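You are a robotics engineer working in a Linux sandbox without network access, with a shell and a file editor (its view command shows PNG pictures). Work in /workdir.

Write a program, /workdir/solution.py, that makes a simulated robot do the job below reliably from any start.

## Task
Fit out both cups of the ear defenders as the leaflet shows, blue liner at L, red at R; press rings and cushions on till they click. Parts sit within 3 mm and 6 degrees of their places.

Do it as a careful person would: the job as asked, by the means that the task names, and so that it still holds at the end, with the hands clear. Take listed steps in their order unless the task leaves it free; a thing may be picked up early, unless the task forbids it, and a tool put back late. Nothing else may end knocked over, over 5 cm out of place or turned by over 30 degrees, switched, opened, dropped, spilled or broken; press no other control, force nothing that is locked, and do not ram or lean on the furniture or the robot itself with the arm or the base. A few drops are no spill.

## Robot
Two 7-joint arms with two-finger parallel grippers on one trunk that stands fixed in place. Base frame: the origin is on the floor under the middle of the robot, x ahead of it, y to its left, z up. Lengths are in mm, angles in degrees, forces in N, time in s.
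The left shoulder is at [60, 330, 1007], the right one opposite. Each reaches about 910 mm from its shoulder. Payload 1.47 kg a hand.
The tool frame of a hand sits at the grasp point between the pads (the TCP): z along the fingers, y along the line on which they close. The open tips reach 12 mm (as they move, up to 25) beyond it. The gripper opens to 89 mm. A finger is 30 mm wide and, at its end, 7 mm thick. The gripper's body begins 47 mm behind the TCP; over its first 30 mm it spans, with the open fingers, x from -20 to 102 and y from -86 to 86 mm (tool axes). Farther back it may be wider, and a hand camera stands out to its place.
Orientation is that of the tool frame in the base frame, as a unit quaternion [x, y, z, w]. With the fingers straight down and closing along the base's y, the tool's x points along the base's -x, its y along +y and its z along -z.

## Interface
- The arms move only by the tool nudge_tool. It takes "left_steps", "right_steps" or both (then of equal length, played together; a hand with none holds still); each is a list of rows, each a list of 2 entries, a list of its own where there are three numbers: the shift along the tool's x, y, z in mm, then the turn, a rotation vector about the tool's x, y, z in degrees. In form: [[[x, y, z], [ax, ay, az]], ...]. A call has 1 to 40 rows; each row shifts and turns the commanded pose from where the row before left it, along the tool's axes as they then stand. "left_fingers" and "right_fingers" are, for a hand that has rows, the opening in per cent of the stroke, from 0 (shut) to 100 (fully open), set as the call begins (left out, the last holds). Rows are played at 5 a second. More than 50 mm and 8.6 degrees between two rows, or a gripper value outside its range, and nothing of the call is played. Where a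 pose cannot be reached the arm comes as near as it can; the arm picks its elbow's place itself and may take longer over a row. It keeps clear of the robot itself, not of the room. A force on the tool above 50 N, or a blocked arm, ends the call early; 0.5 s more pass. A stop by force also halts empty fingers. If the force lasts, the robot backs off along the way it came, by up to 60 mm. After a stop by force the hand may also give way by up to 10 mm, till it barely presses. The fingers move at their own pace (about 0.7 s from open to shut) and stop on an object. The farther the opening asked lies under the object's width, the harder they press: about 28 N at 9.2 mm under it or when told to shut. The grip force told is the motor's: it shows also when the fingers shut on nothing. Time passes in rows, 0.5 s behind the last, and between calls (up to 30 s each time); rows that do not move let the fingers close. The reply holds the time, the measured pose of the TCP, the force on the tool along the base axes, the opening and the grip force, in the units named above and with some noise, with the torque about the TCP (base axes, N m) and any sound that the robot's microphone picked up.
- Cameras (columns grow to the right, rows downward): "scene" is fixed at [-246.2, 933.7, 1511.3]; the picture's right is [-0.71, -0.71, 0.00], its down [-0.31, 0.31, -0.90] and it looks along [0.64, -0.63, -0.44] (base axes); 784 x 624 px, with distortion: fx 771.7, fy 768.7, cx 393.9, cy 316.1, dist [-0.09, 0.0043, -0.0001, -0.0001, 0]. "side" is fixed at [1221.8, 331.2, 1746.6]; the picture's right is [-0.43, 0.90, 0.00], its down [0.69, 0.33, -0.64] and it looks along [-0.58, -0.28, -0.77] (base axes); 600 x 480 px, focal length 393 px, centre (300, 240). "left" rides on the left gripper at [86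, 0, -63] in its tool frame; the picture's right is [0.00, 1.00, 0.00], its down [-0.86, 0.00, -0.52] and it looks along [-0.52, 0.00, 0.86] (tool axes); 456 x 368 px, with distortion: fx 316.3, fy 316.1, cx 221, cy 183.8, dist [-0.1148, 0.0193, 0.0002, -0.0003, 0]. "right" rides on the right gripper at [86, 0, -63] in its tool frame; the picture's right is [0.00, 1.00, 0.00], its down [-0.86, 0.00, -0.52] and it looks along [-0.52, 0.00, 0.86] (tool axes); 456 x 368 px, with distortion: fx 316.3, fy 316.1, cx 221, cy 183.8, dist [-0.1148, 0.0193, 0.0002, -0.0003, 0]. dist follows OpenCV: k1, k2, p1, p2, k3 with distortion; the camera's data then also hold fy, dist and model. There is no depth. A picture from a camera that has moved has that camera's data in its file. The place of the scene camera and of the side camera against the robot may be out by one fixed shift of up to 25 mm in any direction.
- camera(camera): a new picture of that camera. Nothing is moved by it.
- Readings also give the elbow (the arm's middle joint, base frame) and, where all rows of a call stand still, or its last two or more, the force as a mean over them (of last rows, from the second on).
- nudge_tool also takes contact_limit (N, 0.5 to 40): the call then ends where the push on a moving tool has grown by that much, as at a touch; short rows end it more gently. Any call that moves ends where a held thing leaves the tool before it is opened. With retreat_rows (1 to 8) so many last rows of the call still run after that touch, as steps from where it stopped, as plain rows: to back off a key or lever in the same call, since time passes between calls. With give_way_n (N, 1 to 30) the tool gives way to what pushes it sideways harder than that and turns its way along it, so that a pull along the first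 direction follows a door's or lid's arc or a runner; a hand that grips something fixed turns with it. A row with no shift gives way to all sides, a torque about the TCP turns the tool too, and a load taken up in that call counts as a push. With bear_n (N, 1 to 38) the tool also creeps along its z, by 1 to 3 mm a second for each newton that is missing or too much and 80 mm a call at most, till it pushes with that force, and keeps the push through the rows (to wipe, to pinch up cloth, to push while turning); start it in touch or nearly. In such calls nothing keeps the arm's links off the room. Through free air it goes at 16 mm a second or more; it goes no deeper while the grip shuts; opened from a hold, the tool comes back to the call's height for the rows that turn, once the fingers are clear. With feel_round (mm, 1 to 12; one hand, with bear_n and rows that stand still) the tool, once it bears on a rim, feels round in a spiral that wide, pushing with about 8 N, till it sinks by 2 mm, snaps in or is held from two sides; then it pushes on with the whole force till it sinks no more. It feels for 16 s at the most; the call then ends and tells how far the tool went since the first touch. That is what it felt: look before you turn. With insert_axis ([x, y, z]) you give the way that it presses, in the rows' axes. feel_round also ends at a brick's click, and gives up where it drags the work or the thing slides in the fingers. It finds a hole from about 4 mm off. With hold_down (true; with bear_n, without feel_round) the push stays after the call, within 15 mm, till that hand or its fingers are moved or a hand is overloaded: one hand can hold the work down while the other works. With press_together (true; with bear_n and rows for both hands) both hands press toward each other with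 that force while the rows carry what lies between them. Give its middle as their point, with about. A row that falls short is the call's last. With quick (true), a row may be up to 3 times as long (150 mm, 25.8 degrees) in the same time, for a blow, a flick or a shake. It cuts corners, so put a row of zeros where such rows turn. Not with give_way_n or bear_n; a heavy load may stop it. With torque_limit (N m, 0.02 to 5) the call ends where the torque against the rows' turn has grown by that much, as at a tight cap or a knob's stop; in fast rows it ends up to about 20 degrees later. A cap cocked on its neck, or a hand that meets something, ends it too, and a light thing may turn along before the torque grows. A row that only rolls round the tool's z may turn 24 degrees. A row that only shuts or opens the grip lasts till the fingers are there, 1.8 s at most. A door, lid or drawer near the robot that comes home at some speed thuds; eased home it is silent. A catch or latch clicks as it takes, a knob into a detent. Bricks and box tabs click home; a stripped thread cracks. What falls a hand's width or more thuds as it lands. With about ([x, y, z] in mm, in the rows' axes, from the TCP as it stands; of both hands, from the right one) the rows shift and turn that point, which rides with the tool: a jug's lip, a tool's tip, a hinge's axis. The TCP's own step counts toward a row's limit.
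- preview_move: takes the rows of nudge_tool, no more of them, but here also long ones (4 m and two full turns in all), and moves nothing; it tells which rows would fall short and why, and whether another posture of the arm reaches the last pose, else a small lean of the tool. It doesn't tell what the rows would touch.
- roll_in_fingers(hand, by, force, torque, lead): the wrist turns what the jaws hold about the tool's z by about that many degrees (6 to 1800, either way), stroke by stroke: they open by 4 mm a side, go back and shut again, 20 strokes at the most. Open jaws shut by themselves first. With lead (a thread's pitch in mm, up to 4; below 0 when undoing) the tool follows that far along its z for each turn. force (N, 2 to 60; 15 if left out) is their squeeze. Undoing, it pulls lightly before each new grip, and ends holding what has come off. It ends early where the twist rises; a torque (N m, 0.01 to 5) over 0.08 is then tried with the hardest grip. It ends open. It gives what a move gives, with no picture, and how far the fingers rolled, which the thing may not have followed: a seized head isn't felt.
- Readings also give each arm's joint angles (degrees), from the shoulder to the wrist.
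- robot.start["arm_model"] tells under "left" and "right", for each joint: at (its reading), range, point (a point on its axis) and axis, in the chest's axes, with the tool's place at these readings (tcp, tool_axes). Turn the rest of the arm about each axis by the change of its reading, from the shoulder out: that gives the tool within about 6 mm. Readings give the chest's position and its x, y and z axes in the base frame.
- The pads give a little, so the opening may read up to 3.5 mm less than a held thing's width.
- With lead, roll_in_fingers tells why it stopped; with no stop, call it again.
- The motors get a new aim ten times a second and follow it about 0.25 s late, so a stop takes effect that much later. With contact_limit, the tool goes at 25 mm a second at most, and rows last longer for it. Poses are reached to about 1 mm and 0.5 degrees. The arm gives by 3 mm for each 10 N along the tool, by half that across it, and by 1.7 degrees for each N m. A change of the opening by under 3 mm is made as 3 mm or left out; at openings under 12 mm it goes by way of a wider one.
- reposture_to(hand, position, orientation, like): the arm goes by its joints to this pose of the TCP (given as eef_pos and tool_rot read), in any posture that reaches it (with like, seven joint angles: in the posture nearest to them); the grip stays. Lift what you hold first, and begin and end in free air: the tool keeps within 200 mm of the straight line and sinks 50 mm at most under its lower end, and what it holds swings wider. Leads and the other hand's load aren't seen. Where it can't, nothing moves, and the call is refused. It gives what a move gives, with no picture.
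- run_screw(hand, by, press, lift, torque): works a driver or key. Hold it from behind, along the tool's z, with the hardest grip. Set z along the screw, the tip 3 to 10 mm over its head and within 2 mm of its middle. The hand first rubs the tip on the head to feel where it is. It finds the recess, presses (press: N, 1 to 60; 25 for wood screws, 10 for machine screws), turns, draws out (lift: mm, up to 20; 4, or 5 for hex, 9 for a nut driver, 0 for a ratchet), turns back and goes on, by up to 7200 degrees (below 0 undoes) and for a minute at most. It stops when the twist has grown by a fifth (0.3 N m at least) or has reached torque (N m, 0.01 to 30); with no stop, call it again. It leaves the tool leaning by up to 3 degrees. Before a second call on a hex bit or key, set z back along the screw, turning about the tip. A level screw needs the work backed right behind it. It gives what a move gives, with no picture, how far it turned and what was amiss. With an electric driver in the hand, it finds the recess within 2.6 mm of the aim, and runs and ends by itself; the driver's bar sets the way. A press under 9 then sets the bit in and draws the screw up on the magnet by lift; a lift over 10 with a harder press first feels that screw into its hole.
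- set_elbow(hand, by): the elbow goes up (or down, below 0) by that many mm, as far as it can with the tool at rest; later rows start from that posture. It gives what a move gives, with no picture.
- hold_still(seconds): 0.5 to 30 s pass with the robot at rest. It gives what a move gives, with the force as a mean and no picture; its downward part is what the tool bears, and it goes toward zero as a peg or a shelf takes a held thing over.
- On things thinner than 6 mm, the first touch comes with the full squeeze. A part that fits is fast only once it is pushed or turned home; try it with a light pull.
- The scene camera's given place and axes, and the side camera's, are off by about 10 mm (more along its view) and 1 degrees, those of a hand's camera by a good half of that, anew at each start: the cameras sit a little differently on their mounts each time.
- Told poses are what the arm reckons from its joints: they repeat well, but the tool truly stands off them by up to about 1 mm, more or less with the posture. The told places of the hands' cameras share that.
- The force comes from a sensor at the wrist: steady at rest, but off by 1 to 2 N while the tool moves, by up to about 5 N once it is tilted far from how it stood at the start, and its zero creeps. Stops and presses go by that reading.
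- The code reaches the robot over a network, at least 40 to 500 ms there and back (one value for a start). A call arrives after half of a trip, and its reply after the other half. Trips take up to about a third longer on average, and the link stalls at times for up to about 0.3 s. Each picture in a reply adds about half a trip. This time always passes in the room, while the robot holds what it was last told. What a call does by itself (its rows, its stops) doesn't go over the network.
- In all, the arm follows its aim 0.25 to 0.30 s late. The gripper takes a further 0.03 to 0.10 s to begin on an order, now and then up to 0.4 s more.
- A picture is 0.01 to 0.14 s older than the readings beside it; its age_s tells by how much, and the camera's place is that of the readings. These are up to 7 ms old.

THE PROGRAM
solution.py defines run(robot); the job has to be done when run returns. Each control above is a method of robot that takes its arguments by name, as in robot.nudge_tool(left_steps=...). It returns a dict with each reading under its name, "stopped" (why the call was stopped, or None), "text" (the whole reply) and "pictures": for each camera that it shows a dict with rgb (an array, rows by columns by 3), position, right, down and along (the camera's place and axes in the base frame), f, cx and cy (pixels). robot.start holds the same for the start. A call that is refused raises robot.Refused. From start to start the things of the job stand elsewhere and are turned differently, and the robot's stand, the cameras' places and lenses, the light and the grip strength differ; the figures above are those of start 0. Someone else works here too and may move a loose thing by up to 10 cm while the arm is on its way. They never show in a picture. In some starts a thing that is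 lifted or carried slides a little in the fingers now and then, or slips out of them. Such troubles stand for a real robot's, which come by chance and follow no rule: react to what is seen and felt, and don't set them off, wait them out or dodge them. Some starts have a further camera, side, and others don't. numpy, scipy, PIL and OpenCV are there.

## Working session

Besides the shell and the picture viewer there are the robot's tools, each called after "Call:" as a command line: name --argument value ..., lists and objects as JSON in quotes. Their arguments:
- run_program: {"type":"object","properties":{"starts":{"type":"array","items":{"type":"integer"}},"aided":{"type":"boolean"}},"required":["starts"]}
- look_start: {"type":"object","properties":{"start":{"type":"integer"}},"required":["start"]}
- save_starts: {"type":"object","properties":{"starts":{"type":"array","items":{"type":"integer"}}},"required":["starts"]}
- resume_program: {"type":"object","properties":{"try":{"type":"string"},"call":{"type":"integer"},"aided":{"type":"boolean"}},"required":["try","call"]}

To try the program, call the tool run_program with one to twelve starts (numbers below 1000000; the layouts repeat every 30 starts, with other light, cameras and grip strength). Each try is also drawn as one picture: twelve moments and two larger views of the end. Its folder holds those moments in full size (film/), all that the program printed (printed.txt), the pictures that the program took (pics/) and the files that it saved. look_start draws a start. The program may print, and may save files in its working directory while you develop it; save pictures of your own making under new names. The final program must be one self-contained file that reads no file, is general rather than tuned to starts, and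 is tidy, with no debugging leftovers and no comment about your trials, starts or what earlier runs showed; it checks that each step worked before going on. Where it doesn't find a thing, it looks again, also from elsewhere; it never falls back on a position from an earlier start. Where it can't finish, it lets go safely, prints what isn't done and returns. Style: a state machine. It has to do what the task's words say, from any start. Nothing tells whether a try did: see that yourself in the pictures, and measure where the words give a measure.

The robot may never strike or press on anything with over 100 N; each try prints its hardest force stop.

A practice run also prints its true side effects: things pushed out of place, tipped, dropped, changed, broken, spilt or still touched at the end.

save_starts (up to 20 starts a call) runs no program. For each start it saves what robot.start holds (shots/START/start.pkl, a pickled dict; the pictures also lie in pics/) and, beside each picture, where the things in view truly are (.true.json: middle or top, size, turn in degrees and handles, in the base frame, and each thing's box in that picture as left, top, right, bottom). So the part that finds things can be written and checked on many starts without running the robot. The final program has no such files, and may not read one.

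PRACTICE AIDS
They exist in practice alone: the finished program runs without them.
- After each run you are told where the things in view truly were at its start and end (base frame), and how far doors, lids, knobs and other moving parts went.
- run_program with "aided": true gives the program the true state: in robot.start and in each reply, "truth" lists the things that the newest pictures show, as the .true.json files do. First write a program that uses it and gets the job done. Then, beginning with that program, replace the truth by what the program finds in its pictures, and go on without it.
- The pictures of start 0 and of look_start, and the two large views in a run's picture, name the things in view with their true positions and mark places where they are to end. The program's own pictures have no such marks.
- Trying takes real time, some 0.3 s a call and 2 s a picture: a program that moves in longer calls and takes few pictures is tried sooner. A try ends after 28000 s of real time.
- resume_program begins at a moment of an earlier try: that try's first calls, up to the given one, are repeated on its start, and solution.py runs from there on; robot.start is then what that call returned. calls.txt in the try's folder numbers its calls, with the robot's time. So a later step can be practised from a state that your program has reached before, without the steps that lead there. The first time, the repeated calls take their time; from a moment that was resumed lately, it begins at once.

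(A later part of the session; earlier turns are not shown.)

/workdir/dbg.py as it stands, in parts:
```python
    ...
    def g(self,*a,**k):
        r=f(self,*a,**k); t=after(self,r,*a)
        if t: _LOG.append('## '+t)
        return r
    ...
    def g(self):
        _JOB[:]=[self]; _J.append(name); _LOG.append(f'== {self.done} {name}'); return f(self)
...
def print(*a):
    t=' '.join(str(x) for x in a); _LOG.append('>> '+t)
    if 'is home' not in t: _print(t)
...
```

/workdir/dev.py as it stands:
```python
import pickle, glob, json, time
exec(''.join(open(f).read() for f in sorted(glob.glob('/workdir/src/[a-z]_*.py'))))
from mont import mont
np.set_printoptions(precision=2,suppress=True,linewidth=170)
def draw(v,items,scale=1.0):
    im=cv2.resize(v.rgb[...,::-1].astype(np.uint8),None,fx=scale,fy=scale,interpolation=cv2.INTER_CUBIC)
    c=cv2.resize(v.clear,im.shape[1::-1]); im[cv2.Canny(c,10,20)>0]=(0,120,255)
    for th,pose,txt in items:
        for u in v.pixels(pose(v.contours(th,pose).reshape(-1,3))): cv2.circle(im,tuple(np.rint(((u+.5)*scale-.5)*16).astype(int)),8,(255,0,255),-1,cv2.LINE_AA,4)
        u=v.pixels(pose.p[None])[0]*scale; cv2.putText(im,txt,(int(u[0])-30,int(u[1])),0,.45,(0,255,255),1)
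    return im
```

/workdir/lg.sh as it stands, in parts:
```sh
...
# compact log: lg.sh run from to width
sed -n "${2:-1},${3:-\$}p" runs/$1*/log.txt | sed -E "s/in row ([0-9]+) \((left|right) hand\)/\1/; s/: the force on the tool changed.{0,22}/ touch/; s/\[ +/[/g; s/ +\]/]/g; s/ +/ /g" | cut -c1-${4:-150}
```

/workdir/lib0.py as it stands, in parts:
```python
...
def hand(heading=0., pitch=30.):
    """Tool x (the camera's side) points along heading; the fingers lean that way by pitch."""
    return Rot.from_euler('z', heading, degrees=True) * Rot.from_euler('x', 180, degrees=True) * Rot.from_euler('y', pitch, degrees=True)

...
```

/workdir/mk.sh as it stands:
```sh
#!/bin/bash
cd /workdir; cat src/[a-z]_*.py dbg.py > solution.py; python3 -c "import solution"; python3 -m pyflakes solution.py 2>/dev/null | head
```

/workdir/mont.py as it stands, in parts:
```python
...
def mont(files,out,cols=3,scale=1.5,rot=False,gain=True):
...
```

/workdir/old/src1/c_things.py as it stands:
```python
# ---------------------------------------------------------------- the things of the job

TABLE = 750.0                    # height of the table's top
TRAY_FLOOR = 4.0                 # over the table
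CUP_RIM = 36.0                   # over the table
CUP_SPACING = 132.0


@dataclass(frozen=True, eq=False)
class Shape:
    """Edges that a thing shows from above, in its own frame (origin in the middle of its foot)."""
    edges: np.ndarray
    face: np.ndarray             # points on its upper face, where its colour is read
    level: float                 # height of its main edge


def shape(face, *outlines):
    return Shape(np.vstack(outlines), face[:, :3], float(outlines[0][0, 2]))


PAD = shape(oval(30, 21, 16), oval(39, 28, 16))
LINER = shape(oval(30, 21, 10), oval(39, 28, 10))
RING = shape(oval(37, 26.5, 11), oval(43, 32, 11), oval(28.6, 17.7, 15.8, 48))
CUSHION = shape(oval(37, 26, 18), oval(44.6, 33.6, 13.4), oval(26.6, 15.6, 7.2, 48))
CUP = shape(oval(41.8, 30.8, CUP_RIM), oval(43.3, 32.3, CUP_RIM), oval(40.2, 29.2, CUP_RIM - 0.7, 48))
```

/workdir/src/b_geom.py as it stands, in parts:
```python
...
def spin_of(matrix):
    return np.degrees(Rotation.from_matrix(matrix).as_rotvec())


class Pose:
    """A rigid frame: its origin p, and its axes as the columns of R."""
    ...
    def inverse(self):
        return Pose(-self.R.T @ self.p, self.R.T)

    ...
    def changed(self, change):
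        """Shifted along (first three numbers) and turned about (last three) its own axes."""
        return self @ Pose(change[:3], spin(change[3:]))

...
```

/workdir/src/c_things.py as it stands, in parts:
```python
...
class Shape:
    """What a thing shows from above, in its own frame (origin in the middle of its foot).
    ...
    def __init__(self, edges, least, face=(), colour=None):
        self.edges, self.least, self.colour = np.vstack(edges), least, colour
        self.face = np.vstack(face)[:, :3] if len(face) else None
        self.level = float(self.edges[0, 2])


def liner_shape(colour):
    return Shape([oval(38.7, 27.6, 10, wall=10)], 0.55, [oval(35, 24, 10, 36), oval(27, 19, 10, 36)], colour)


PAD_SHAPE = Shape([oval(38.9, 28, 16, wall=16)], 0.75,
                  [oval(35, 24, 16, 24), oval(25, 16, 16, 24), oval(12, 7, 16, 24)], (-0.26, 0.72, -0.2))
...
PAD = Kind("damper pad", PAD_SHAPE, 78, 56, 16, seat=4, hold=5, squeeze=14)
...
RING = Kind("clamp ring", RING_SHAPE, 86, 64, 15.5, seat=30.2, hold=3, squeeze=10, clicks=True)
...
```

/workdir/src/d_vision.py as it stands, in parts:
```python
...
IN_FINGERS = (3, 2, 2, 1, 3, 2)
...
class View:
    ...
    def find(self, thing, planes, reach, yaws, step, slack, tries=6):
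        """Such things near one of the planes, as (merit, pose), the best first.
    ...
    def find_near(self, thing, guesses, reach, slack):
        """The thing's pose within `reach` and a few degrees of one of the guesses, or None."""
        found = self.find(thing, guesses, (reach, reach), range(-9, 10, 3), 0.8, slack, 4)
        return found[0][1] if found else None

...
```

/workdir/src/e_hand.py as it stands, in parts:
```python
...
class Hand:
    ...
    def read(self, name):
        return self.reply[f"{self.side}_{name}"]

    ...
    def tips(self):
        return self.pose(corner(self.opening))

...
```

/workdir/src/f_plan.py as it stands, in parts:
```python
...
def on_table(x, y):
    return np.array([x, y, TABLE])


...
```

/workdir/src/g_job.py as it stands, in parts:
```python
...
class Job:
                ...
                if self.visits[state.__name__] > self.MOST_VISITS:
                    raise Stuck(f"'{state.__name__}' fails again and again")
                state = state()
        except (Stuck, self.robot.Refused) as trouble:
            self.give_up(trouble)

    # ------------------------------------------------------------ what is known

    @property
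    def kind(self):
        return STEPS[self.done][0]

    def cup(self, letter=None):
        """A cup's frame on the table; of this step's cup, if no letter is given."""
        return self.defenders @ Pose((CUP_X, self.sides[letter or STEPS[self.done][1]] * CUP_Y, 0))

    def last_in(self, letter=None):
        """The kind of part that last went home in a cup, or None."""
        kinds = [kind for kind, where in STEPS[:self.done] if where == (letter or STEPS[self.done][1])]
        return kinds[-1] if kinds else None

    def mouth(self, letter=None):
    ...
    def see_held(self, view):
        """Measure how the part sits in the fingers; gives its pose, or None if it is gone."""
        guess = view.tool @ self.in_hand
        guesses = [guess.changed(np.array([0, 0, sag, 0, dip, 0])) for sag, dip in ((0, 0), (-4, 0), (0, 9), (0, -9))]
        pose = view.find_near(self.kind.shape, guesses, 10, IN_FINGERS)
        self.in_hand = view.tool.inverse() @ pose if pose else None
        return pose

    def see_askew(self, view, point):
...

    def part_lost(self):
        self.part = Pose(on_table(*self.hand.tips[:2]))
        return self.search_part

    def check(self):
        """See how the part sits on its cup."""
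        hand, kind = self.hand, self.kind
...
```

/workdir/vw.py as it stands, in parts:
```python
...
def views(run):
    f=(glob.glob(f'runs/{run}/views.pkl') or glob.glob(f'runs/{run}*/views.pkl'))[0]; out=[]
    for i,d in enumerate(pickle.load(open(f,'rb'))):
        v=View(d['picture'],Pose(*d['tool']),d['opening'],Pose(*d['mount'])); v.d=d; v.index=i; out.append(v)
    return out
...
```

View /workdir/view/a.png

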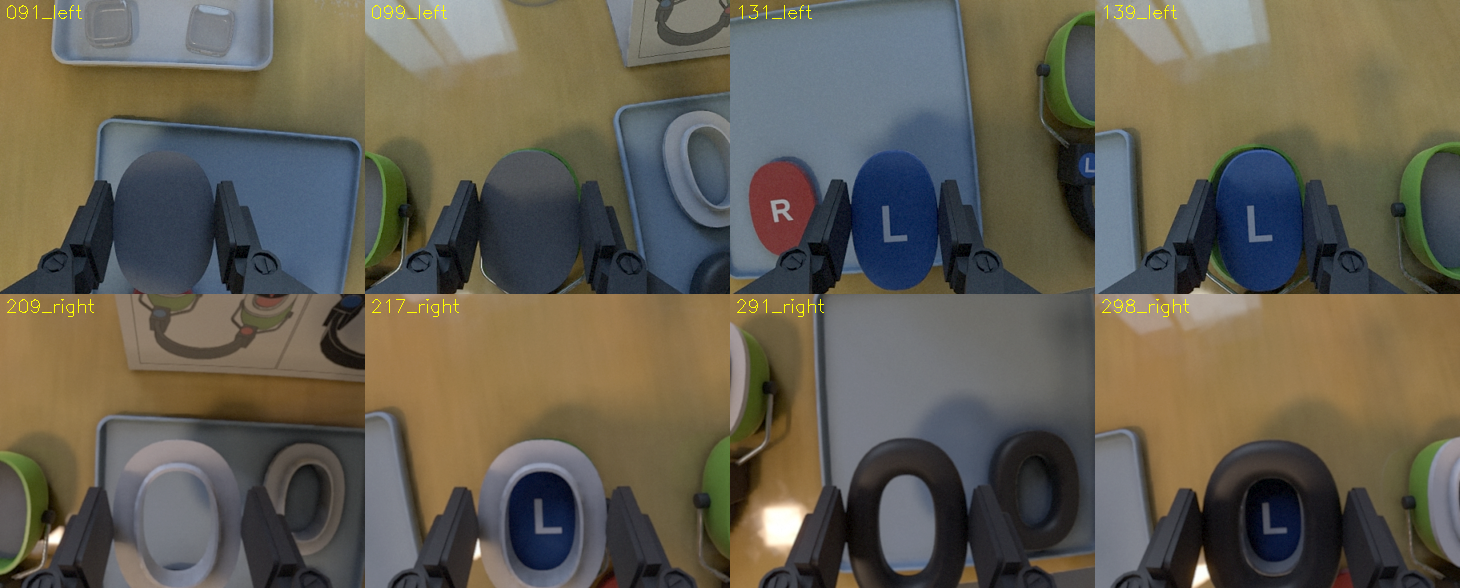

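```bash
cd /workdir; python3 - <<'E'
import re
def sub(f,a,b):
    s=open(f).read(); assert s.count(a)==1,(f,a,s.count(a)); open(f,'w').write(s.replace(a,b))
sub('src/c_things.py','''        self.level = float(self.edges[0, 2])
''','''        self.level = float(self.edges[0, 2])

    def narrowed(self, factor):
        """The same thing squashed across."""
        edges = self.edges * [1, factor, 1, factor, 1, 1, 1]
        edges[:, 3:5] /= np.linalg.norm(edges[:, 3:5], axis=1)[:, None]
        return Shape([edges], self.least, [self.face * [1, factor, 1]], self.colour)
''')
sub('src/e_hand.py','''    @property
    def wound_up''','''    @property
    def holds(self):
        return self.read("grasp_force") > 0.8 and self.opening > 5

    @property
    def wound_up''')
sub('src/g_job.py','''        """Measure how the part sits in the fingers; gives its pose, or None if it is gone."""
        guess = view.tool @ self.in_hand
        guesses = [guess.changed(np.array([0, 0, sag, 0, dip, 0])) for sag, dip in ((0, 0), (-4, 0), (0, 9), (0, -9))]
        pose = view.find_near(self.kind.shape, guesses, 10, IN_FINGERS)
        self.in_hand = view.tool.inverse() @ pose if pose else None
        return pose
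''','''        """Measure how the part sits in the fingers; gives its pose, or None if it doesn't show there."""
        kind, guess = self.kind, view.tool @ self.in_hand
        guesses = [guess.changed(np.array([0, 0, sag, 0, dip, 0])) for sag, dip in ((0, 0), (-4, 0), (0, 9), (0, -9))]
        shape = kind.shape if kind is RING else kind.shape.narrowed(view.opening / kind.width)
        pose = view.find_near(shape, guesses, 10, IN_FINGERS) if self.hand.holds else None
        if pose:
            self.in_hand = view.tool.inverse() @ pose
        return pose
''')
sub('src/g_job.py','''    def part_lost(self):
        self.part = Pose(on_table(*self.hand.tips[:2]))
''','''    def part_lost(self):
        """The part doesn't show where it should: lay it down if the fingers still feel it, else look for it."""
        if self.in_hand and self.hand.holds:
            return self.put_down
        self.in_hand, self.part = None, Pose(on_table(*self.hand.tips[:2]))
''')
E
cat > t9.py <<'E'
from vw import *
V=views('007_start34')
for i in (15,19):
    v=V[i]; ih=Pose(*v.d['job']['in_hand']); g=v.tool@ih
    sh=PAD.shape.narrowed(v.opening/56)
    gs=[g.changed(np.array([0, 0, sag, 0, dip, 0])) for sag, dip in ((0, 0), (-4, 0), (0, 9), (0, -9))]
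    for m,p in v.find(sh,gs,(10,10),range(-9,10,3),.8,IN_FINGERS,4): d=g.inverse()@p; print(m,d.p,spin_of(d.R))
E
python3 t9.py; ./mk.sh
```

```text
0.5652173913043477 [1.65 0.3  1.95] [ 0.75 -1.83 -0.13]
0.652173913043478 [1.87 0.23 1.92] [ 0.47 -1.59  0.24]
```

Call:
run_program --starts '[34,35,36]'

```text
start 34: the program ran to its end; ended at 671 s after 362 calls; force stops 0; side effects: none; picture: runs/008_start34/film.png
truly, at the start (base frame, mm): ear defenders middle [665.0, -20.0, 768.0], turned -87.0 degrees; damper pad middle [708.0, 300.0, 762.0], turned -88.0 degrees; cup liner middle [601.0, 209.0, 759.0], turned -95.0 degrees; damper pad middle [705.0, 206.0, 762.0], turned -95.0 degrees; cup liner middle [604.0, 303.0, 759.0], turned -89.0 degrees; clamp ring middle [687.0, -224.0, 762.0], turned -86.0 degrees; ear cushion middle [581.0, -225.0, 763.0], turned -91.0 degrees; clamp ring middle [688.0, -320.0, 762.0], turned -91.0 degrees; ear cushion middle [582.0, -321.0, 763.0], turned -87.0 degrees; cushion tray middle [635.0, -273.0, 755.0], turned -89.0 degrees
truly, at the end (base frame, mm): ear defenders middle [667.0, -20.0, 768.0], turned -85.0 degrees; damper pad middle [726.0, -81.0, 762.0], turned -84.0 degrees; cup liner middle [714.0, 50.0, 775.0], turned -83.0 degrees; damper pad middle [715.0, 51.0, 762.0], turned -85.0 degrees; cup liner middle [726.0, -81.0, 775.0], turned -84.0 degrees; clamp ring middle [714.0, 50.0, 788.0], turned -83.0 degrees; ear cushion middle [714.0, 50.0, 801.0], turned -83.0 degrees; clamp ring middle [727.0, -81.0, 788.0], turned -85.0 degrees; ear cushion middle [582.0, -321.0, 763.0], turned -87.0 degrees; foam tray middle [655.0, 255.0, 755.0], turned -92.0 degrees; case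 lid middle [853.0, 242.0, 769.0], turned to -0.0 degrees (shut 0.0, open 170.0); spare case middle [853.0, 242.0, 759.0], turned -96.0 degrees; case lid middle [905.0, 235.0, 769.0], turned to -0.0 degrees (shut 0.0, open 170.0); jar lid middle [905.0, -148.0, 859.0], turned -160.0 degrees; spare case middle [905.0, 235.0, 759.0], turned -87.0 degrees; knobbed jar middle [905.0, -148.0, 800.0], turned -160.0 degrees
truly, parts that move: case lid turns from 0 (shut) to 170 (open) degrees: -0 at the start, -0 to -0 on the way, -0 at the end; case lid turns from 0 (shut) to 170 (open) degrees: -0 at the start, -0 to -0 on the way, -0 at the end; case lid turns from 0 (shut) to 170 (open) degrees: -0 at the start, -0 to -0 on the way, -0 at the end; case lid turns from 0 (shut) to 170 (open) degrees: -0 at the start, -0 to -0 on the way, -0 at the end; case lid turns from 0 (shut) to 170 (open) degrees: -0 at the start, -0 to -0 on the way, -0 at the end; case lid turns from 0 (shut) to 170 (open) degrees: -0 at the start, -0 to -0 on the way, -0 at the end
Stopped: 'check' fails again and again.
Not done: cushion at L, cushion at R

start 35: the program ran to its end; ended at 281 s after 130 calls; force stops 0; side effects: none; picture: runs/008_start35/film.png
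truly, at the start (base frame, mm): ear defenders middle [628.0, 1.0, 768.0], turned -93.0 degrees; damper pad middle [662.0, 349.0, 762.0], turned -85.0 degrees; cup liner middle [559.0, 253.0, 759.0], turned -92.0 degrees; damper pad middle [663.0, 255.0, 762.0], turned -92.0 degrees; cup liner middle [558.0, 347.0, 759.0], turned -86.0 degrees; clamp ring middle [648.0, -211.0, 762.0], turned -90.0 degrees; ear cushion middle [542.0, -204.0, 763.0], turned -95.0 degrees; clamp ring middle [642.0, -307.0, 762.0], turned -95.0 degrees; ear cushion middle [537.0, -300.0, 763.0], turned -91.0 degrees; cushion tray middle [592.0, -255.0, 755.0], turned -93.0 degrees; foam tray middle [611.0, 301.0, 755.0], turned -89.0 degrees; jar lid middle [855.0, -98.0, 859.0], turned -160.0 degrees
truly, at the end (base frame, mm): ear defenders middle [628.0, 1.0, 768.0], turned -93.0 degrees; damper pad middle [662.0, 349.0, 762.0], turned -85.0 degrees; cup liner middle [560.0, 253.0, 759.0], turned -92.0 degrees; damper pad middle [658.0, 283.0, 762.0], turned -87.0 degrees; cup liner middle [558.0, 347.0, 759.0], turned -86.0 degrees; clamp ring middle [648.0, -211.0, 762.0], turned -90.0 degrees; ear cushion middle [542.0, -204.0, 763.0], turned -95.0 degrees; clamp ring middle [642.0, -307.0, 762.0], turned -95.0 degrees; ear cushion middle [537.0, -300.0, 763.0], turned -91.0 degrees; foam tray middle [611.0, 301.0, 755.0], turned -89.0 degrees; case lid middle [803.0, 292.0, 769.0], turned to -0.0 degrees (shut 0.0, open 170.0); spare case middle [803.0, 292.0, 759.0], turned -96.0 degrees; case lid middle [804.0, 372.0, 769.0], turned to -0.0 degrees (shut 0.0, open 170.0); spare case middle [804.0, 372.0, 759.0], turned -83.0 degrees; sorting tray middle [830.0, 330.0,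 761.0], turned -88.0 degrees; case lid middle [855.0, 285.0, 769.0], turned to -0.0 degrees (shut 0.0, open 170.0)
truly, parts that move: case lid turns from 0 (shut) to 170 (open) degrees: -0 at the start, -0 to -0 on the way, -0 at the end; case lid turns from 0 (shut) to 170 (open) degrees: -0 at the start, -0 to -0 on the way, -0 at the end; case lid turns from 0 (shut) to 170 (open) degrees: -0 at the start, -0 to -0 on the way, -0 at the end; case lid turns from 0 (shut) to 170 (open) degrees: -0 at the start, -0 to -0 on the way, -0 at the end; case lid turns from 0 (shut) to 170 (open) degrees: -0 at the start, -0 to -0 on the way, -0 at the end
Stopped: 'approach' fails again and again.
Not done: damper pad at L, damper pad at R, blue liner at L, red liner at R, clamp ring at L, clamp ring at R, cushion at L, cushion at R

start 36: the program ran to its end; ended at 285 s after 125 calls; force stops 0; side effects: muff ring r is still touched; picture: runs/008_start36/film.png
truly, at the start (base frame, mm): ear defenders middle [588.0, 6.0, 768.0], turned -99.0 degrees; damper pad middle [671.0, 312.0, 762.0], turned -86.0 degrees; cup liner middle [566.0, 219.0, 759.0], turned -93.0 degrees; damper pad middle [670.0, 218.0, 762.0], turned -93.0 degrees; cup liner middle [567.0, 313.0, 759.0], turned -87.0 degrees; clamp ring middle [642.0, -200.0, 762.0], turned -88.0 degrees; ear cushion middle [536.0, -198.0, 763.0], turned -93.0 degrees; clamp ring middle [641.0, -296.0, 762.0], turned -93.0 degrees; ear cushion middle [535.0, -294.0, 763.0], turned -89.0 degrees; cushion tray middle [589.0, -247.0, 755.0], turned -91.0 degrees; foam tray middle [619.0, 266.0, 755.0], turned -90.0 degrees
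truly, at the end (base frame, mm): ear defenders middle [588.0, 4.0, 768.0], turned -100.0 degrees; damper pad middle [630.0, -70.0, 762.0], turned -100.0 degrees; cup liner middle [566.0, 219.0, 759.0], turned -93.0 degrees; damper pad middle [652.0, 61.0, 762.0], turned -100.0 degrees; cup liner middle [567.0, 313.0, 759.0], turned -87.0 degrees; clamp ring middle [642.0, -200.0, 762.0], turned -88.0 degrees; ear cushion middle [536.0, -198.0, 763.0], turned -93.0 degrees; clamp ring middle [642.0, -296.0, 762.0], turned -93.0 degrees; ear cushion middle [535.0, -294.0, 763.0], turned -89.0 degrees; cushion tray middle [589.0, -247.0, 755.0], turned -91.0 degrees; leaflet middle [832.0, -370.0, 883.0], turned -90.0 degrees; knobbed jar middle [855.0, -98.0, 800.0], turned -160.0 degrees; jar lid middle [855.0, -98.0, 859.0], turned -160.0 degrees; foam tray middle [619.0, 266.0, 755.0], turned -90.0 degrees; earplug middle [941.0, -140.0, 758.0], turned -80.0 degrees; case lid middle [947.0, -138.0, 766.0], turned to -0.0 degrees (shut 0.0, open 170.0)
truly, parts that move: case lid turns from 0 (shut) to 170 (open) degrees: -0 at the start, -0 to -0 on the way, -0 at the end; case lid turns from 0 (shut) to 170 (open) degrees: -0 at the start, -0 to -0 on the way, -0 at the end; case lid turns from 0 (shut) to 170 (open) degrees: -0 at the start, -0 to -0 on the way, -0 at the end; case lid turns from 0 (shut) to 170 (open) degrees: -0 at the start, -0 to -0 on the way, -0 at the end
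Stopped: 'approach' fails again and again.
Not done: damper pad at R, blue liner at L, red liner at R, clamp ring at L, clamp ring at R, cushion at L, cushion at R
```

```bash
cd /workdir; grep -E '^(==|## (near|ask|NOT|GO|CROSS|free)|>>)|STOP|snap' runs/008_start34/log.txt | sed -E "s/in row ([0-9]+) \((left|right) hand\)/\1/; s/: the force on the tool changed.{0,22}/ touch/; s/\[ +/[/g; s/ +\]/]/g; s/ +/ /g" | cut -c1-125 | awk '/^==/{printf "%s%s", (p?" ":""), $0; p=1; next} {if(p)printf "\n"; p=0; print}' | head -150
```

```text
== 0 prepare == 0 survey == 0 find_defenders == 0 arrange == 0 choose_part == 0 approach == 0 pick
## near m0.78 [705. 206.1 754.] y-4.6 t0.0 d [-0.9 0.2 0.] [0. 0. 0.1]
== 0 carry
## near m0.74 [640.6 43.1 800.6] y2.9 t2.5 d [0.7 -0.3 1.1] [-1. -2.1 -0.]
## near m0.98 [716. 48.5 750.] y3.0 t0.0 d [-1.3 2.1 0.] [0. 0. 0.4]
== 0 set_in
## near m0.91 [716.8 48.8 790.1] y3.3 t0.9 d [-0.1 0. 0.2] [-0.1 -0.4 0.]
## near m1.00 [716.9 48.6 788.1] y2.8 t6.7 d [0.4 -0. -1.6] [0.3 6.9 -0.1]
## near m0.78 [715.3 48.3 790.1] y2.8 t0.3 d [-0.2 0. -0.4] [0.1 0.6 -0.]
== 0 check
## near m0.47 [679.1 -19.8 750.] y3.0 t0.0 d [-0.3 -0.3 0.] [0. 0. -0.]
## near m0.61 [715.3 48.7 754.8] y3.4 t0.3 d [-0.3 0.5 -0.2] [0. 0.3 0.5]
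>> The damper pad is home at L.
== 1 choose_part == 1 approach == 1 pick
## near m0.30 [708.6 299.9 754.] y2.1 t0.0 d [0.1 -0.3 0.] [0. 0. -0.]
 141 l n9 cl3 [702.8 298.6 769.3] y3 l30 op72.5 g0.1 F[0 -1 0] j[-4 113 -5 2 11] STOP 8 touch
== 1 approach == 1 approach == 1 pick
## near m0.02 [694.3 273.5 754.] y5.3 t0.0 d [-0.3 -0.2 0.] [0. 0. -0.]
== 1 carry
## near m0.54 [642.3 -87.8 800.3] y3.1 t0.9 d [-1.2 -0.2 2.] [-0.5 -0.6 0.1]
## near m0.69 [721.7 -83.8 750.] y2.5 t0.0 d [-0.8 -0.2 0.] [0. 0. -0.5]
== 1 set_in
## near m0.50 [721.9 -83.7 790.7] y2.7 t0.4 d [-0. -0.1 0.2] [-0. 0.5 0.3]
== 1 check
## near m0.55 [678.8 -19.6 750.] y2.8 t0.0 d [-0.1 0. 0.] [0. 0. 0.3]
## near m0.61 [721.7 -83.4 755.] y3.6 t0.4 d [-0.2 0.2 -0.] [-0.4 0.1 0.8]
>> The damper pad is home at R.
== 2 choose_part == 2 approach == 2 pick
## near m0.53 [602.2 209.2 754.] y-4.8 t0.0 d [0.4 0.1 0.] [0. 0. -0.]
== 2 carry
## near m0.92 [638.5 43.6 801.4] y3.9 t3.2 d [-0.1 -0.3 1.5] [0.8 -2.8 1.2]
## near m0.69 [716.3 48.2 750.] y3.1 t0.0 d [0.8 -0.1 0.] [0. 0. 0.4]
== 2 set_in
## near m0.92 [716.8 48.8 790.3] y3.7 t0.5 d [0.3 0.1 0.8] [0. -0.3 0.2]
## near m0.97 [716.6 48.1 789.7] y3.0 t0.1 d [0. 0. 0.] [0.2 0. -0.2]
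== 2 check
## near m0.46 [679.2 -20. 750.] y3.0 t0.0 d [-0.8 -0.1 0.] [0. 0. -0.1]
## near m0.34 [716.8 48.6 771.6] y8.9 t2.0 d [1.1 0.5 0.6] [-0.3 2. 5.8]
== 2 press
 234 l n11 cl3 [709.1 46.1 778.1] y3 l12 op0.0 g21.6 F[0 -1 1] j[-8 69 1 48 28] STOP 8 touch
 236 l n20 cl4 [709.2 46. 776.1] y3 l12 op0.0 g22.3 F[0 -1 2] j[-8 69 1 48 28] STOP 8 touch
== 2 check
## near m0.53 [679.4 -19.9 750.] y3.0 t0.0 d [0.2 0.1 0.] [0. 0. -0.]
## near m0.64 [715. 48. 767.6] y6.0 t0.3 d [-0.9 -0.1 -3.4] [0.3 -0.1 3.]
>> The blue liner is home at L.
== 3 choose_part == 3 approach == 3 pick
## near m0.97 [605.1 303.2 754.] y1.3 t0.0 d [0.2 0. 0.] [0. 0. 0.1]
== 3 carry
## near m0.72 [645. -88. 802.1] y3.5 t0.6 d [0.5 -0.3 -0.1] [-0.1 -0. 0.7]
## near m0.60 [722. -83.7 750.] y3.7 t0.0 d [-0.8 0.1 0.] [0. 0. 0.7]
== 3 set_in
## near m0.79 [722.7 -83.4 792.3] y3.5 t2.1 d [0.5 0.1 2.2] [-0.2 -1.8 -0.3]
## near m0.63 [722.3 -83. 790.2] y3.4 t0.6 d [0. 0.1 0.1] [0.4 -0.1 -0.1]
## near m0.61 [721.5 -83.8 789.2] y3.9 t0.5 d [-0. 0.1 -0.1] [0.3 0.2 -0.]
== 3 check
## near m0.50 [678.8 -19.2 750.] y2.9 t0.0 d [1. 1.1 0.] [0. 0. -0.9]
## near m1.00 [721.4 -83.6 769.4] y3.6 t0.2 d [-0.7 -0.5 -1.6] [-0.2 -0.1 0.8]
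>> The red liner is home at R.
== 4 choose_part == 4 approach == 4 pick
## near m0.64 [687.7 -225.3 754.] y3.4 t0.0 d [0.1 -0. 0.] [0. 0. 0.1]
== 4 carry
## near m0.25 [636.9 44.8 799.7] y3.1 t0.5 d [0.3 -0.3 0.9] [0.1 -0.2 0.2]
## near m0.64 [716.9 47.3 750.] y2.7 t0.0 d [1.4 -1.5 0.] [0. 0. -0.2]
== 4 set_in
## near m0.14 [717.1 47.6 789.4] y2.6 t0.4 d [-0.3 -0. -0.3] [0.3 0.2 0.]
== 4 check
## near m0.37 [679.5 -20.9 750.] y2.7 t0.0 d [-0.6 -0.4 0.] [0. 0. 0.]
## near m0.83 [716.8 47.2 782.3] y2.4 t0.5 d [0.5 0.3 1.1] [0.4 -0.3 -0.3]
== 4 press
 339 r n14 cl3 [716.4 47. 793.6] y3 l20 op46.5 g0.2 F[0 -1 0] j[-24 59 13 46 25] STOP 9 touch
== 4 check
 345 r n4 [716.4 47.2 804.5] y3 l20 op46.0 g0.1 F[0 -1 -1] j[-23 59 12 47 25] STOP 4: the held thing left the tool; the comma
## near m0.45 [679.3 -22.2 750.] y3.1 t0.0 d [-0.3 -1.3 0.] [0. 0. 0.3]
## near m0.87 [716. 46.1 782.3] y3.0 t0.9 d [0.3 0.3 1.1] [0.7 -0.5 -0.]
== 4 press
 358 r n14 cl3 [717.6 46.1 793.4] y3 l20 op45.5 g0.2 F[0 -1 0] j[-22 60 12 46 25] STOP 7 touch
== 4 check
 365 r n4 [717.4 46.1 802.6] y3 l20 op45.5 g0.1 F[0 0 -1] j[-22 58 11 47 25] STOP 4: the held thing left the tool; the comman
## near m0.47 [679.6 -22.3 750.] y3.2 t0.0 d [0.3 -0.1 0.] [0. 0. 0.1]
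## near m0.80 [716.3 46. 782.1] y4.1 t0.5 d [0.5 0.2 0.9] [0.3 -0.4 0.9]
== 4 press
 378 r n14 cl3 [718.4 45.7 793.4] y3 l20 op46.0 g0.0 F[0 -1 0] j[-21 58 11 46 26] STOP 8 touch
 384 r n20 cl35 [720.4 47.8 792.] y3 l21 op44.4 g0.1 F[0 -1 13] j[-21 59 11 45 26] {'heard': 'snap'}
== 4 check
 386 r n4 [718.2 45.2 804.6] y3 l20 op46.0 g0.2 F[0 -1 -1] j[-21 59 10 47 25] STOP 4: the held thing left the tool; the comma
## near m0.52 [679.8 -23.2 750.] y3.2 t0.0 d [0.1 -0.9 0.] [0. 0. 0.]
## near m0.83 [716.3 45.1 781.1] y4.4 t0.4 d [0.3 0.2 -0.1] [0.2 -0.4 1.2]
>> The clamp ring is home at L.
== 5 choose_part == 5 approach == 5 pick
## near m0.63 [688.3 -321.5 754.] y-1.6 t0.0 d [-0.4 -0.2 0.] [0. 0. 0.1]
== 5 carry
## near m0.22 [645.9 -91.3 809.2] y3.8 t0.7 d [0.6 -0.1 0.9] [0.6 -0.1 0.3]
## near m0.49 [724.2 -86.3 750.] y4.1 t0.0 d [0.8 0.6 0.] [0. 0. 0.8]
== 5 set_in
## near m0.48 [724.3 -86.1 789.6] y3.7 t0.2 d [-0.4 -0.1 -0.4] [-0.2 0.2 -0.2]
== 5 check
## near m0.47 [679.7 -22.7 750.] y3.1 t0.0 d [0.1 0.5 0.] [0. 0. -0.9]
## near m0.86 [723.6 -86.4 782.3] y3.9 t0.9 d [0.4 -0. 1.1] [0.5 -0.7 0.8]
== 5 press
 437 r n14 cl3 [723.9 -86.4 793.2] y3 l12 op45.5 g0.0 F[0 -1 0] j[-18 70 14 48 11] STOP 8 touch
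 443 r n20 cl23 [726.8 -85.5 791.8] y3 l13 op44.4 g3.8 F[-4 -3 19] j[-18 70 14 48 11] {'heard': 'snap'}
== 5 check
 444 r n4 [723.7 -87.2 803.5] y3 l12 op46.0 g0.2 F[0 -1 -1] j[-18 70 13 49 11] STOP 4: the held thing left the tool; the comm
## near m0.63 [680.3 -23.2 750.] y3.0 t0.0 d [0.6 -0.6 0.] [0. 0. -0.1]
## near m0.92 [724.1 -87. 781.4] y2.6 t0.8 d [0.3 -0. 0.2] [0.5 -0.6 -0.4]
>> The clamp ring is home at R.
== 6 choose_part == 6 approach == 6 pick
## near m0.69 [581.2 -226. 754.] y-1.7 t0.0 d [-0.4 0.2 0.] [0. 0. -0.2]
== 6 carry
## near m0.23 [638.7 40.9 809.8] y3.1 t0.1 d [0.5 -0.2 0.3] [-0.1 0.5 -0.1]
## near m0.79 [717.3 44.9 750.] y4.6 t0.0 d [0.5 0.1 0.] [0. 0. 1.6]
== 6 set_in
## near m0.23 [718.2 44.3 800.5] y6.9 t6.7 d [0.6 -0.4 0.6] [0.7 -6.5 2.2]
## near m0.11 [716.7 45.3 800.8] y2.6 t5.9 d [-1.3 0.4 1.3] [0.6 6. -2.]
## near m0.04 [718.7 45.7 799.3] y3.7 t6.1 d [1.5 0.2 -0.2] [-1.1 -5.6 -1.3]
== 6 check
## near m0.04 [682.1 -23.8 750.] y4.4 t0.0 d [-0.6 0.3 0.] [0. 0. -0.2]
## near m0.73 [717.6 45.1 793.3] y4.8 t0.6 d [0.7 -0. 1.3] [-0.2 -0.5 0.4]
== 6 press
 502 r n16 cl3 [716.8 45.3 811.7] y4 l20 op46.5 g0.5 F[0 -1 1] j[-18 60 7 47 26] STOP 6 touch
== 6 check
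## near m0.04 [682.5 -23.6 750.] y4.7 t0.0 d [0.4 0.1 0.] [0. 0. 0.3]
## near m0.77 [717.3 45.3 793.] y5.8 t0.5 d [0.3 -0.2 1.] [0. -0.5 1.1]
== 6 press
 520 r n15 cl3 [718.8 45.2 811.6] y5 l20 op46.0 g0.2 F[0 -1 0] j[-17 58 7 48 25] STOP 5 touch
== 6 check
## near m0.38 [680.8 -21.9 750.] y3.6 t0.0 d [-1.5 1.8 0.] [0. 0. -1.1]
## near m0.83 [717. 46.5 793.] y6.2 t0.6 d [0.4 0. 1.] [0.1 -0.5 2.7]
== 6 press
 538 r n15 cl3 [718.8 46.1 811.6] y4 l20 op46.5 g0.1 F[0 -1 1] j[-17 58 6 48 27] STOP 5 touch
== 6 check
## near m0.13 [688.7 -23.6 750.] y9.9 t0.0 d [7.7 -2.2 0.] [0. 0. 6.3]
## near m0.83 [716.7 48.6 793.1] y6.9 t1.0 d [0. 0.3 1.1] [-0.3 -0.9 -3.]
== 6 pick
## near m0.66 [716.5 48.6 793.] y6.8 t1.0 d [-0.2 0. 0.] [-0. 0. -0.1]
== 6 carry
## near m0.19 [639.5 34.5 810.1] y9.5 t1.9 d [-0. -0.3 -0.] [-0.1 1.7 -0.2]
## near m0.61 [716.1 47.6 750.] y5.0 t0.0 d [-0.7 -0.5 0.] [0. 0. -4.9]
== 6 set_in
## near m0.13 [717.1 48.1 798.1] y3.2 t6.2 d [1.3 0.4 -0.9] [0.3 -5.9 -1.9]
## near m0.20 [715.7 47.5 801.4] y7.6 t4.6 d [-1. -0.3 1.4] [1.5 4.5 2.6]
## near m0.05 [716.8 47.3 799.5] y5.1 t1.0 d [0.1 0.1 0.1] [0.3 -0.6 0.2]
 584 r n6 cl3 [712.8 47.9 800.3] y5 l20 op68.1 g27.5 F[0 -1 1] j[-16 58 4 47 28] STOP 5 touch
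== 6 check
## near m0.46 [681.7 -21.3 750.] y4.4 t0.0 d [-0.3 0.4 0.] [0. 0. -0.7]
## near m0.77 [717. 47.9 793.] y4.6 t0.5 d [0.4 0.3 1.] [0.1 -0.5 0.3]
== 6 press
 597 r n15 cl3 [716.5 47.6 811.3] y5 l20 op46.5 g0.0 F[0 -1 0] j[-15 60 4 46 27] STOP 6 touch
== 6 check
## near m0.47 [682.2 -20.6 750.] y4.1 t0.0 d [0.5 0.6 0.] [0. 0. -0.2]
```

```bash
cd /workdir; grep -n -A7 -E "^== (4|6) press" runs/008_start34/log.txt | sed -E "s/in row ([0-9]+) \((left|right) hand\)/\1/; s/: the force on the tool changed.{0,22}/ touch/; s/\[ +/[/g; s/ +\]/]/g; s/ +/ /g" | cut -c1-150 | head -42;  grep -n -A12 -E "^== 1 pick" runs/008_start34/log.txt | sed -E "s/in row ([0-9]+) \((left|right) hand\)/\1/; s/: the force on the tool changed.{0,22}/ touch/; s/\[ +/[/g; s/ +\]/]/g; s/ +/ /g" | cut -c1-150 | head -16
```

```text
270:== 4 press
271- 333 r n4 o46 [715.9 47.3 821.6] y3 l20 op46.5 g0.0 F[0 -1 0] j[-24 58 13 49 25] 
272- 335 r n6 cl4 [716.1 47.4 802.9] y3 l20 op46.5 g0.3 F[0 -1 -1] j[-23 59 13 47 25] 
273- 336 r n3 [716.4 46.9 803.] y3 l20 op46.5 g0.1 F[0 -1 0] j[-24 59 13 47 25] 
274- 339 r n14 cl3 [716.4 47. 793.6] y3 l20 op46.5 g0.2 F[0 -1 0] j[-24 59 13 46 25] STOP 9 touch
275- 344 r n20 cl23 [718.9 49. 792.9] y3 l21 op43.2 g4.2 F[-5 -4 18] j[-23 59 13 45 25] 
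276-== 4 check
277- 345 r n4 [716.4 47.2 804.5] y3 l20 op46.0 g0.1 F[0 -1 -1] j[-23 59 12 47 25] STOP 4: the held thing left the tool; the commanded 
--
282:== 4 press
283- 349 r n4 o46 [717.2 46.4 820.8] y3 l20 op45.5 g0.0 F[0 -1 0] j[-23 58 12 49 25] 
284- 352 r n6 cl4 [717.7 47. 803.6] y3 l20 op45.5 g0.1 F[0 -1 -1] j[-22 58 12 47 25] 
285- 353 r n3 [717.3 45.6 804.] y3 l20 op45.5 g0.0 F[0 -1 -1] j[-22 59 12 47 25] 
286- 354 r n3 [717.7 45.6 802.8] y3 l20 op45.5 g0.1 F[0 -1 -1] j[-22 59 12 46 25] 
287- 356 r n3 [717.4 45.9 804.1] y3 l20 op45.5 g0.1 F[0 -1 0] j[-22 59 12 46 25] 
288- 358 r n14 cl3 [717.6 46.1 793.4] y3 l20 op45.5 g0.2 F[0 -1 0] j[-22 60 12 46 25] STOP 7 touch
289- 364 r n20 cl29 [721. 48.4 792.9] y3 l21 op43.7 g2.8 F[-4 -3 17] j[-22 60 12 44 25] 
--
296:== 4 press
297- 370 r n4 o46 [717.2 46.1 820.8] y3 l20 op46.0 g0.0 F[0 0 0] j[-22 58 11 49 25] 
298- 372 r n6 cl4 [717. 46.1 802.8] y3 l20 op46.0 g0.0 F[0 0 -1] j[-22 59 11 47 26] 
299- 373 r n3 [717.8 45.6 803.9] y3 l20 op46.0 g0.1 F[0 -1 0] j[-21 60 11 46 25] 
300- 375 r n3 [717.3 46.4 802.8] y3 l20 op46.0 g0.0 F[0 -1 0] j[-22 59 11 47 26] 
301- 376 r n3 [717.9 45.5 802.8] y3 l20 op46.0 g0.1 F[0 -1 0] j[-21 58 11 47 25] 
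302- 378 r n14 cl3 [718.4 45.7 793.4] y3 l20 op46.0 g0.0 F[0 -1 0] j[-21 58 11 46 26] STOP 8 touch
303- 384 r n20 cl35 [720.4 47.8 792.] y3 l21 op44.4 g0.1 F[0 -1 13] j[-21 59 11 45 26] {'heard': 'snap'}
--
402:== 6 press
403- 495 r n4 o46 [716. 45.3 820.2] y4 l20 op46.0 g0.0 F[0 -1 0] j[-18 60 8 48 26] 
404- 496 r n3 cl4 [716.7 45.7 817.5] y4 l20 op46.5 g0.2 F[0 -1 0] j[-18 59 8 48 26] 
405- 498 r n3 [717.6 44.7 816.3] y5 l20 op46.0 g0.1 F[0 0 0] j[-18 60 8 47 25] 
406- 499 r n3 [716.6 45.1 817.] y4 l20 op46.5 g0.1 F[0 -1 0] j[-19 60 7 47 26] 
407- 502 r n16 cl3 [716.8 45.3 811.7] y4 l20 op46.5 g0.5 F[0 -1 1] j[-18 60 7 47 26] STOP 6 touch
408- 506 r n20 cl23 [719.4 46.8 811.3] y4 l21 op46.5 g4.4 F[-3 -2 16] j[-18 60 7 46 26] 
409-== 6 check
--
416:== 6 press
417- 514 r n4 o46 [718.4 45.3 820.4] y5 l20 op46.0 g0.1 F[0 -1 0] j[-18 59 7 47 25] 
418- 515 r n3 cl4 [718.2 45. 816.9] y5 l20 op46.0 g0.1 F[0 -1 0] j[-18 60 7 47 25] 
419- 517 r n3 [719.3 45.6 816.] y5 l20 op46.0 g0.0 F[0 -1 0] j[-18 59 7 47 25] 
420- 518 r n3 [718.5 45.2 816.5] y5 l20 op46.0 g0.0 F[0 -1 0] j[-18 58 7 48 25] 
421- 520 r n15 cl3 [718.8 45.2 811.6] y5 l20 op46.0 g0.2 F[0 -1 0] j[-17 58 7 48 25] STOP 5 touch
91:== 1 pick
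92- 132 l n4 o72 [702.9 299.4 821.4] y2 l30 op72.5 g0.1 F[0 -1 0] j[-3 113 -5 9 10] 
93- 135 l n10 cl4 [702.7 299.2 786.1] y2 l30 op72.5 g0.0 F[0 -1 0] j[-4 113 -5 5 10] 
94- picture 21
95-## near m0.30 [708.6 299.9 754.] y2.1 t0.0 d [0.1 -0.3 0.] [0. 0. -0.]
96- 137 l n3 [703. 300.4 784.3] y2 l30 op72.5 g0.1 F[0 -1 0] j[-5 113 -6 4 11] 
97- 139 l n3 [702.8 299.2 784.3] y2 l30 op72.5 g0.0 F[0 -1 0] j[-4 113 -5 4 11] 
98- 141 l n9 cl3 [702.8 298.6 769.3] y3 l30 op72.5 g0.1 F[0 -1 0] j[-4 113 -5 2 11] STOP 8 touch
99-== 1 approach
100- 143 l n5 [703. 299.1 821.5] y2 l30 op72.5 g0.1 F[0 -1 0] j[-4 113 -5 8 10] 
101- 145 l n4 o89 [675.6 297.9 827.8] y0 l20 op88.3 g0.1 F[0 -1 0] j[1 110 -3 24 6] 
102- picture 22
103-## stock dam[694 273] red[605 303] blu[602 209] cla[688 -225] cla[688 -322] cus[582 -226] cus[583 -322] trays [635 -274] [655 254]
--
108:== 1 pick
109- 151 l n4 o72 [689. 272.7 821.] y5 l30 op72.5 g0.0 F[0 -1 0] j[-10 115 -11 9 23] 
```

```bash
cd /workdir; cat > sm.sh <<'E'
#!/bin/bash
# summary of a run: sm.sh run_start from to
grep -E '^(==|## (near|ask|NOT|GO|CROSS|free|plan|def)|>>)|STOP|snap|thud|REPOST|Error|File' runs/$1/log.txt | sed -E "s/in row ([0-9]+) \((left|right) hand\)/\1/; s/: the force on the tool changed.{0,22}/ touch/; s/\[ +/[/g; s/ +\]/]/g; s/ +/ /g; s/ d \[.*//" | cut -c1-125 | awk '/^==/{printf "%s%s", (p?" ":""), $0; p=1; next} {if(p)printf " | "; p=0; print}' | sed -n "${2:-1},${3:-\$}p"
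E
chmod +x sm.sh; ./sm.sh 008_start35 1 30; echo; ./sm.sh 008_start36 1 40
```

```text
== 0 prepare == 0 survey == 0 find_defenders | ## defenders [640.8 0.9 750.] y-3.3 t0.0 {'L': 1, 'R': -1}
== 0 arrange == 0 choose_part == 0 approach == 0 pick | ## near m0.06 [663.1 254.7 754.] y-2.3 t0.0
== 0 carry | ## near m-1.00 None
== 0 part_lost == 0 put_down | ## free place [663.1 254.7 754.] y-2.3 t0.0
== 0 find_defenders | ## defenders [640.1 -0.3 750.] y-3.4 t0.0 {'L': 1, 'R': -1}
== 0 arrange == 0 choose_part == 0 approach == 0 pick | ## near m0.06 [663.3 254.3 754.] y-1.7 t0.0
== 0 carry | ## near m-1.00 None
== 0 part_lost == 0 put_down | ## free place [663.3 254.3 754.] y-1.7 t0.0
== 0 find_defenders | ## defenders [640.2 -0.9 750.] y-3.4 t0.0 {'L': 1, 'R': -1}
== 0 arrange == 0 choose_part == 0 approach == 0 pick | ## near m0.11 [664.6 254.3 754.] y-2.3 t0.0
== 0 carry | ## near m-1.00 None
== 0 part_lost == 0 put_down | ## free place [664.6 254.3 754.] y-2.3 t0.0
== 0 find_defenders | ## defenders [640.2 -0.8 750.] y-3.5 t0.0 {'L': 1, 'R': -1}
== 0 arrange == 0 choose_part == 0 approach == 0 pick | ## near m-1.00 None
== 0 approach == 0 pick | ## near m0.50 [664.8 254.3 754.] y-1.7 t0.0
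== 0 carry |  225 l n6 [661.4 254.2 803.5] y-2 l20 op42.3 g0.0 F[1 0 -1] j[0 114 -5 21 10] STOP 6: the held thing left the tool; the comma
== 0 part_lost == 0 search_part == 0 choose_part == 0 approach == 0 pick | ## near m0.28 [664.6 253.7 754.] y0.1 t0.0
== 0 carry | ## near m-1.00 None
== 0 part_lost == 0 put_down | ## free place [664.6 253.7 754.] y0.1 t0.0
== 0 find_defenders | ## defenders [640.1 -0.1 750.] y-3.4 t0.0 {'L': 1, 'R': -1}
== 0 arrange == 0 choose_part == 0 approach == 0 pick | ## near m-1.00 None
== 0 approach | >> Stopped: 'approach' fails again and again.
>> Not done: damper pad at L, damper pad at R, blue liner at L, red liner at R, clamp ring at L, clamp ring at R, cushion at 

== 0 prepare == 0 survey == 0 find_defenders | ## defenders [598.7 5. 750.] y-8.8 t0.0 {'L': 1, 'R': -1}
== 0 arrange == 0 choose_part == 0 approach == 0 pick | ## near m0.56 [670.4 218.2 754.] y-3.2 t0.0
== 0 carry | ## near m0.51 [571.8 75.7 798.3] y-9.2 t6.7
## near m0.70 [652.5 63. 750.] y-7.7 t0.0
== 0 set_in | ## near m0.83 [653.6 62.9 791.2] y-7.1 t2.3
## near m0.62 [652.9 63.6 790.1] y-7.6 t0.2
## near m0.77 [652.3 63. 789.7] y-7.7 t0.0
== 0 check | ## near m0.25 [600.1 5. 750.] y-10.5 t0.0
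## near m0.19 [651.9 63. 754.8] y-9.2 t0.6
>> The damper pad is home at L.
== 1 choose_part == 1 approach == 1 pick | ## near m0.72 [671.1 312.1 754.] y3.9 t0.0
== 1 carry | ## near m0.72 [549.7 -53.8 802.4] y-9.4 t3.5
## near m0.68 [631.2 -67.6 750.] y-7.9 t0.0
== 1 set_in | ## near m0.72 [630.6 -67.8 791.2] y-7.8 t2.2
== 1 check | ## near m0.30 [603.8 3. 750.] y-11.5 t0.0
## near m-1.00 None
## askew m-1.00 None
== 1 part_lost == 1 search_part | ## askew m-1.00 None
## askew m0.39 [642.4 -274.6 780.6] y-6.5 t5.7
== 1 approach | ## askew m0.56 [645.9 -292.5 774.2] y-1.8 t7.3
== 1 approach | ## askew m0.61 [642.7 -294.5 776.] y-3.7 t38.2
== 1 pick == 1 shove | ## free place [642.7 -294.5 754.] y-3.7 t0.0
 195 r n22 cl3 [647.3 -293.6 762.6] y-0 l20 op0.0 g19.3 F[-1 0 0] j[-16 117 21 15 -11] STOP 19 touch
== 1 approach | ## askew m0.50 [642.7 -294.3 773.7] y-2.7 t38.2
== 1 pick == 1 shove | ## free place [642.7 -294.3 754.] y-2.7 t0.0
 213 r n21 cl3 [647.9 -295.8 762.3] y0 l20 op0.0 g21.7 F[-1 0 1] j[-16 117 19 15 -10] STOP 19 touch
== 1 approach | ## askew m0.44 [643. -294.4 773.6] y-2.7 t38.3
== 1 pick == 1 shove | ## free place [643. -294.4 754.] y-2.7 t0.0
 230 r n21 cl3 [648. -295.1 762.1] y0 l20 op0.0 g21.7 F[-1 0 0] j[-15 118 19 14 -10] STOP 18 touch
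== 1 approach | ## askew m0.44 [643.1 -294.3 773.2] y-3.0 t38.0
== 1 pick == 1 shove | ## free place [643.1 -294.3 754.] y-3.0 t0.0
 249 r n21 cl3 [647.8 -294. 762.3] y-0 l20 op0.0 g21.8 F[0 0 0] j[-14 118 18 14 -9] STOP 19 touch
== 1 approach | ## askew m0.44 [643.4 -294.2 773.7] y-2.8 t37.7
== 1 pick == 1 shove | ## free place [643.4 -294.2 754.] y-2.8 t0.0
 266 r n21 cl3 [648.4 -294.6 762.4] y-0 l20 op0.0 g21.8 F[-1 0 0] j[-14 117 17 15 -8] STOP 19 touch
== 1 approach | ## askew m0.44 [643.6 -294.2 773.3] y-2.7 t37.8
== 1 pick == 1 shove | ## free place [643.6 -294.2 754.] y-2.7 t0.0
 284 r n21 cl3 [649.7 -295. 762.5] y0 l20 op0.0 g22.2 F[0 0 0] j[-13 117 16 15 -8] STOP 18 touch
>> Stopped: 'approach' fails again and again.
>> Not done: damper pad at R, blue liner at L, red liner at R, clamp ring at L, clamp ring at R, cushion at L, cushion at R
```

```bash
cd /workdir; grep -E "picture|^==" runs/008_start35/log.txt | tr '\n' ' ' | cut -c1-900; echo; grep -E "picture|^==" runs/008_start36/log.txt | tr '\n' ' ' | cut -c1-900; python3 - <<'E'
from vw import *
A=views('008_start35'); B=views('008_start36'); C=views('008_start34')
ims=[v.rgb[...,::-1].astype(np.uint8) for v in (A[13],A[14],A[15],B[19],B[23],B[24],C[20],C[21],C[22])]
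mont(ims,'view/a.png',3,1)
E
```

```text
== 0 prepare == 0 survey   picture 0   picture 1   picture 2   picture 3   picture 4   picture 5   picture 6   picture 7   picture 8   picture 9   picture 10   picture 11 == 0 find_defenders   picture 12 == 0 arrange == 0 choose_part == 0 approach   picture 13 == 0 pick   picture 14 == 0 carry   picture 15 == 0 part_lost == 0 put_down == 0 find_defenders   picture 16 == 0 arrange == 0 choose_part == 0 approach   picture 17 == 0 pick   picture 18 == 0 carry   picture 19 == 0 part_lost == 0 put_down == 0 find_defenders   picture 20 == 0 arrange == 0 choose_part == 0 approach   picture 21 == 0 pick   picture 22 == 0 carry   picture 23 == 0 part_lost == 0 put_down == 0 find_defenders   picture 24 == 0 arrange == 0 choose_part == 0 approach   picture 25 == 0 pick   picture 26 == 0 approach   picture 27 == 0 pick   picture 28 == 0 carry   picture 29 == 0 part_lost == 0 search_part   picture 30

== 0 prepare == 0 survey   picture 0   picture 1   picture 2   picture 3   picture 4   picture 5   picture 6   picture 7   picture 8   picture 9   picture 10   picture 11 == 0 find_defenders   picture 12 == 0 arrange == 0 choose_part == 0 approach   picture 13 == 0 pick   picture 14 == 0 carry   picture 15 == 0 set_in   picture 16   picture 17   picture 18 == 0 check   picture 19 == 1 choose_part == 1 approach   picture 20 == 1 pick   picture 21 == 1 carry   picture 22 == 1 set_in   picture 23 == 1 check   picture 24 == 1 part_lost == 1 search_part   picture 25 == 1 approach   picture 26 == 1 approach   picture 27 == 1 pick == 1 shove == 1 approach   picture 28 == 1 pick == 1 shove == 1 approach   picture 29 == 1 pick == 1 shove == 1 approach   picture 30 == 1 pick == 1 shove == 1 approach   picture 31 == 1 pick == 1 shove == 1 approach   picture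 32 == 1 pick == 1 shove 
```

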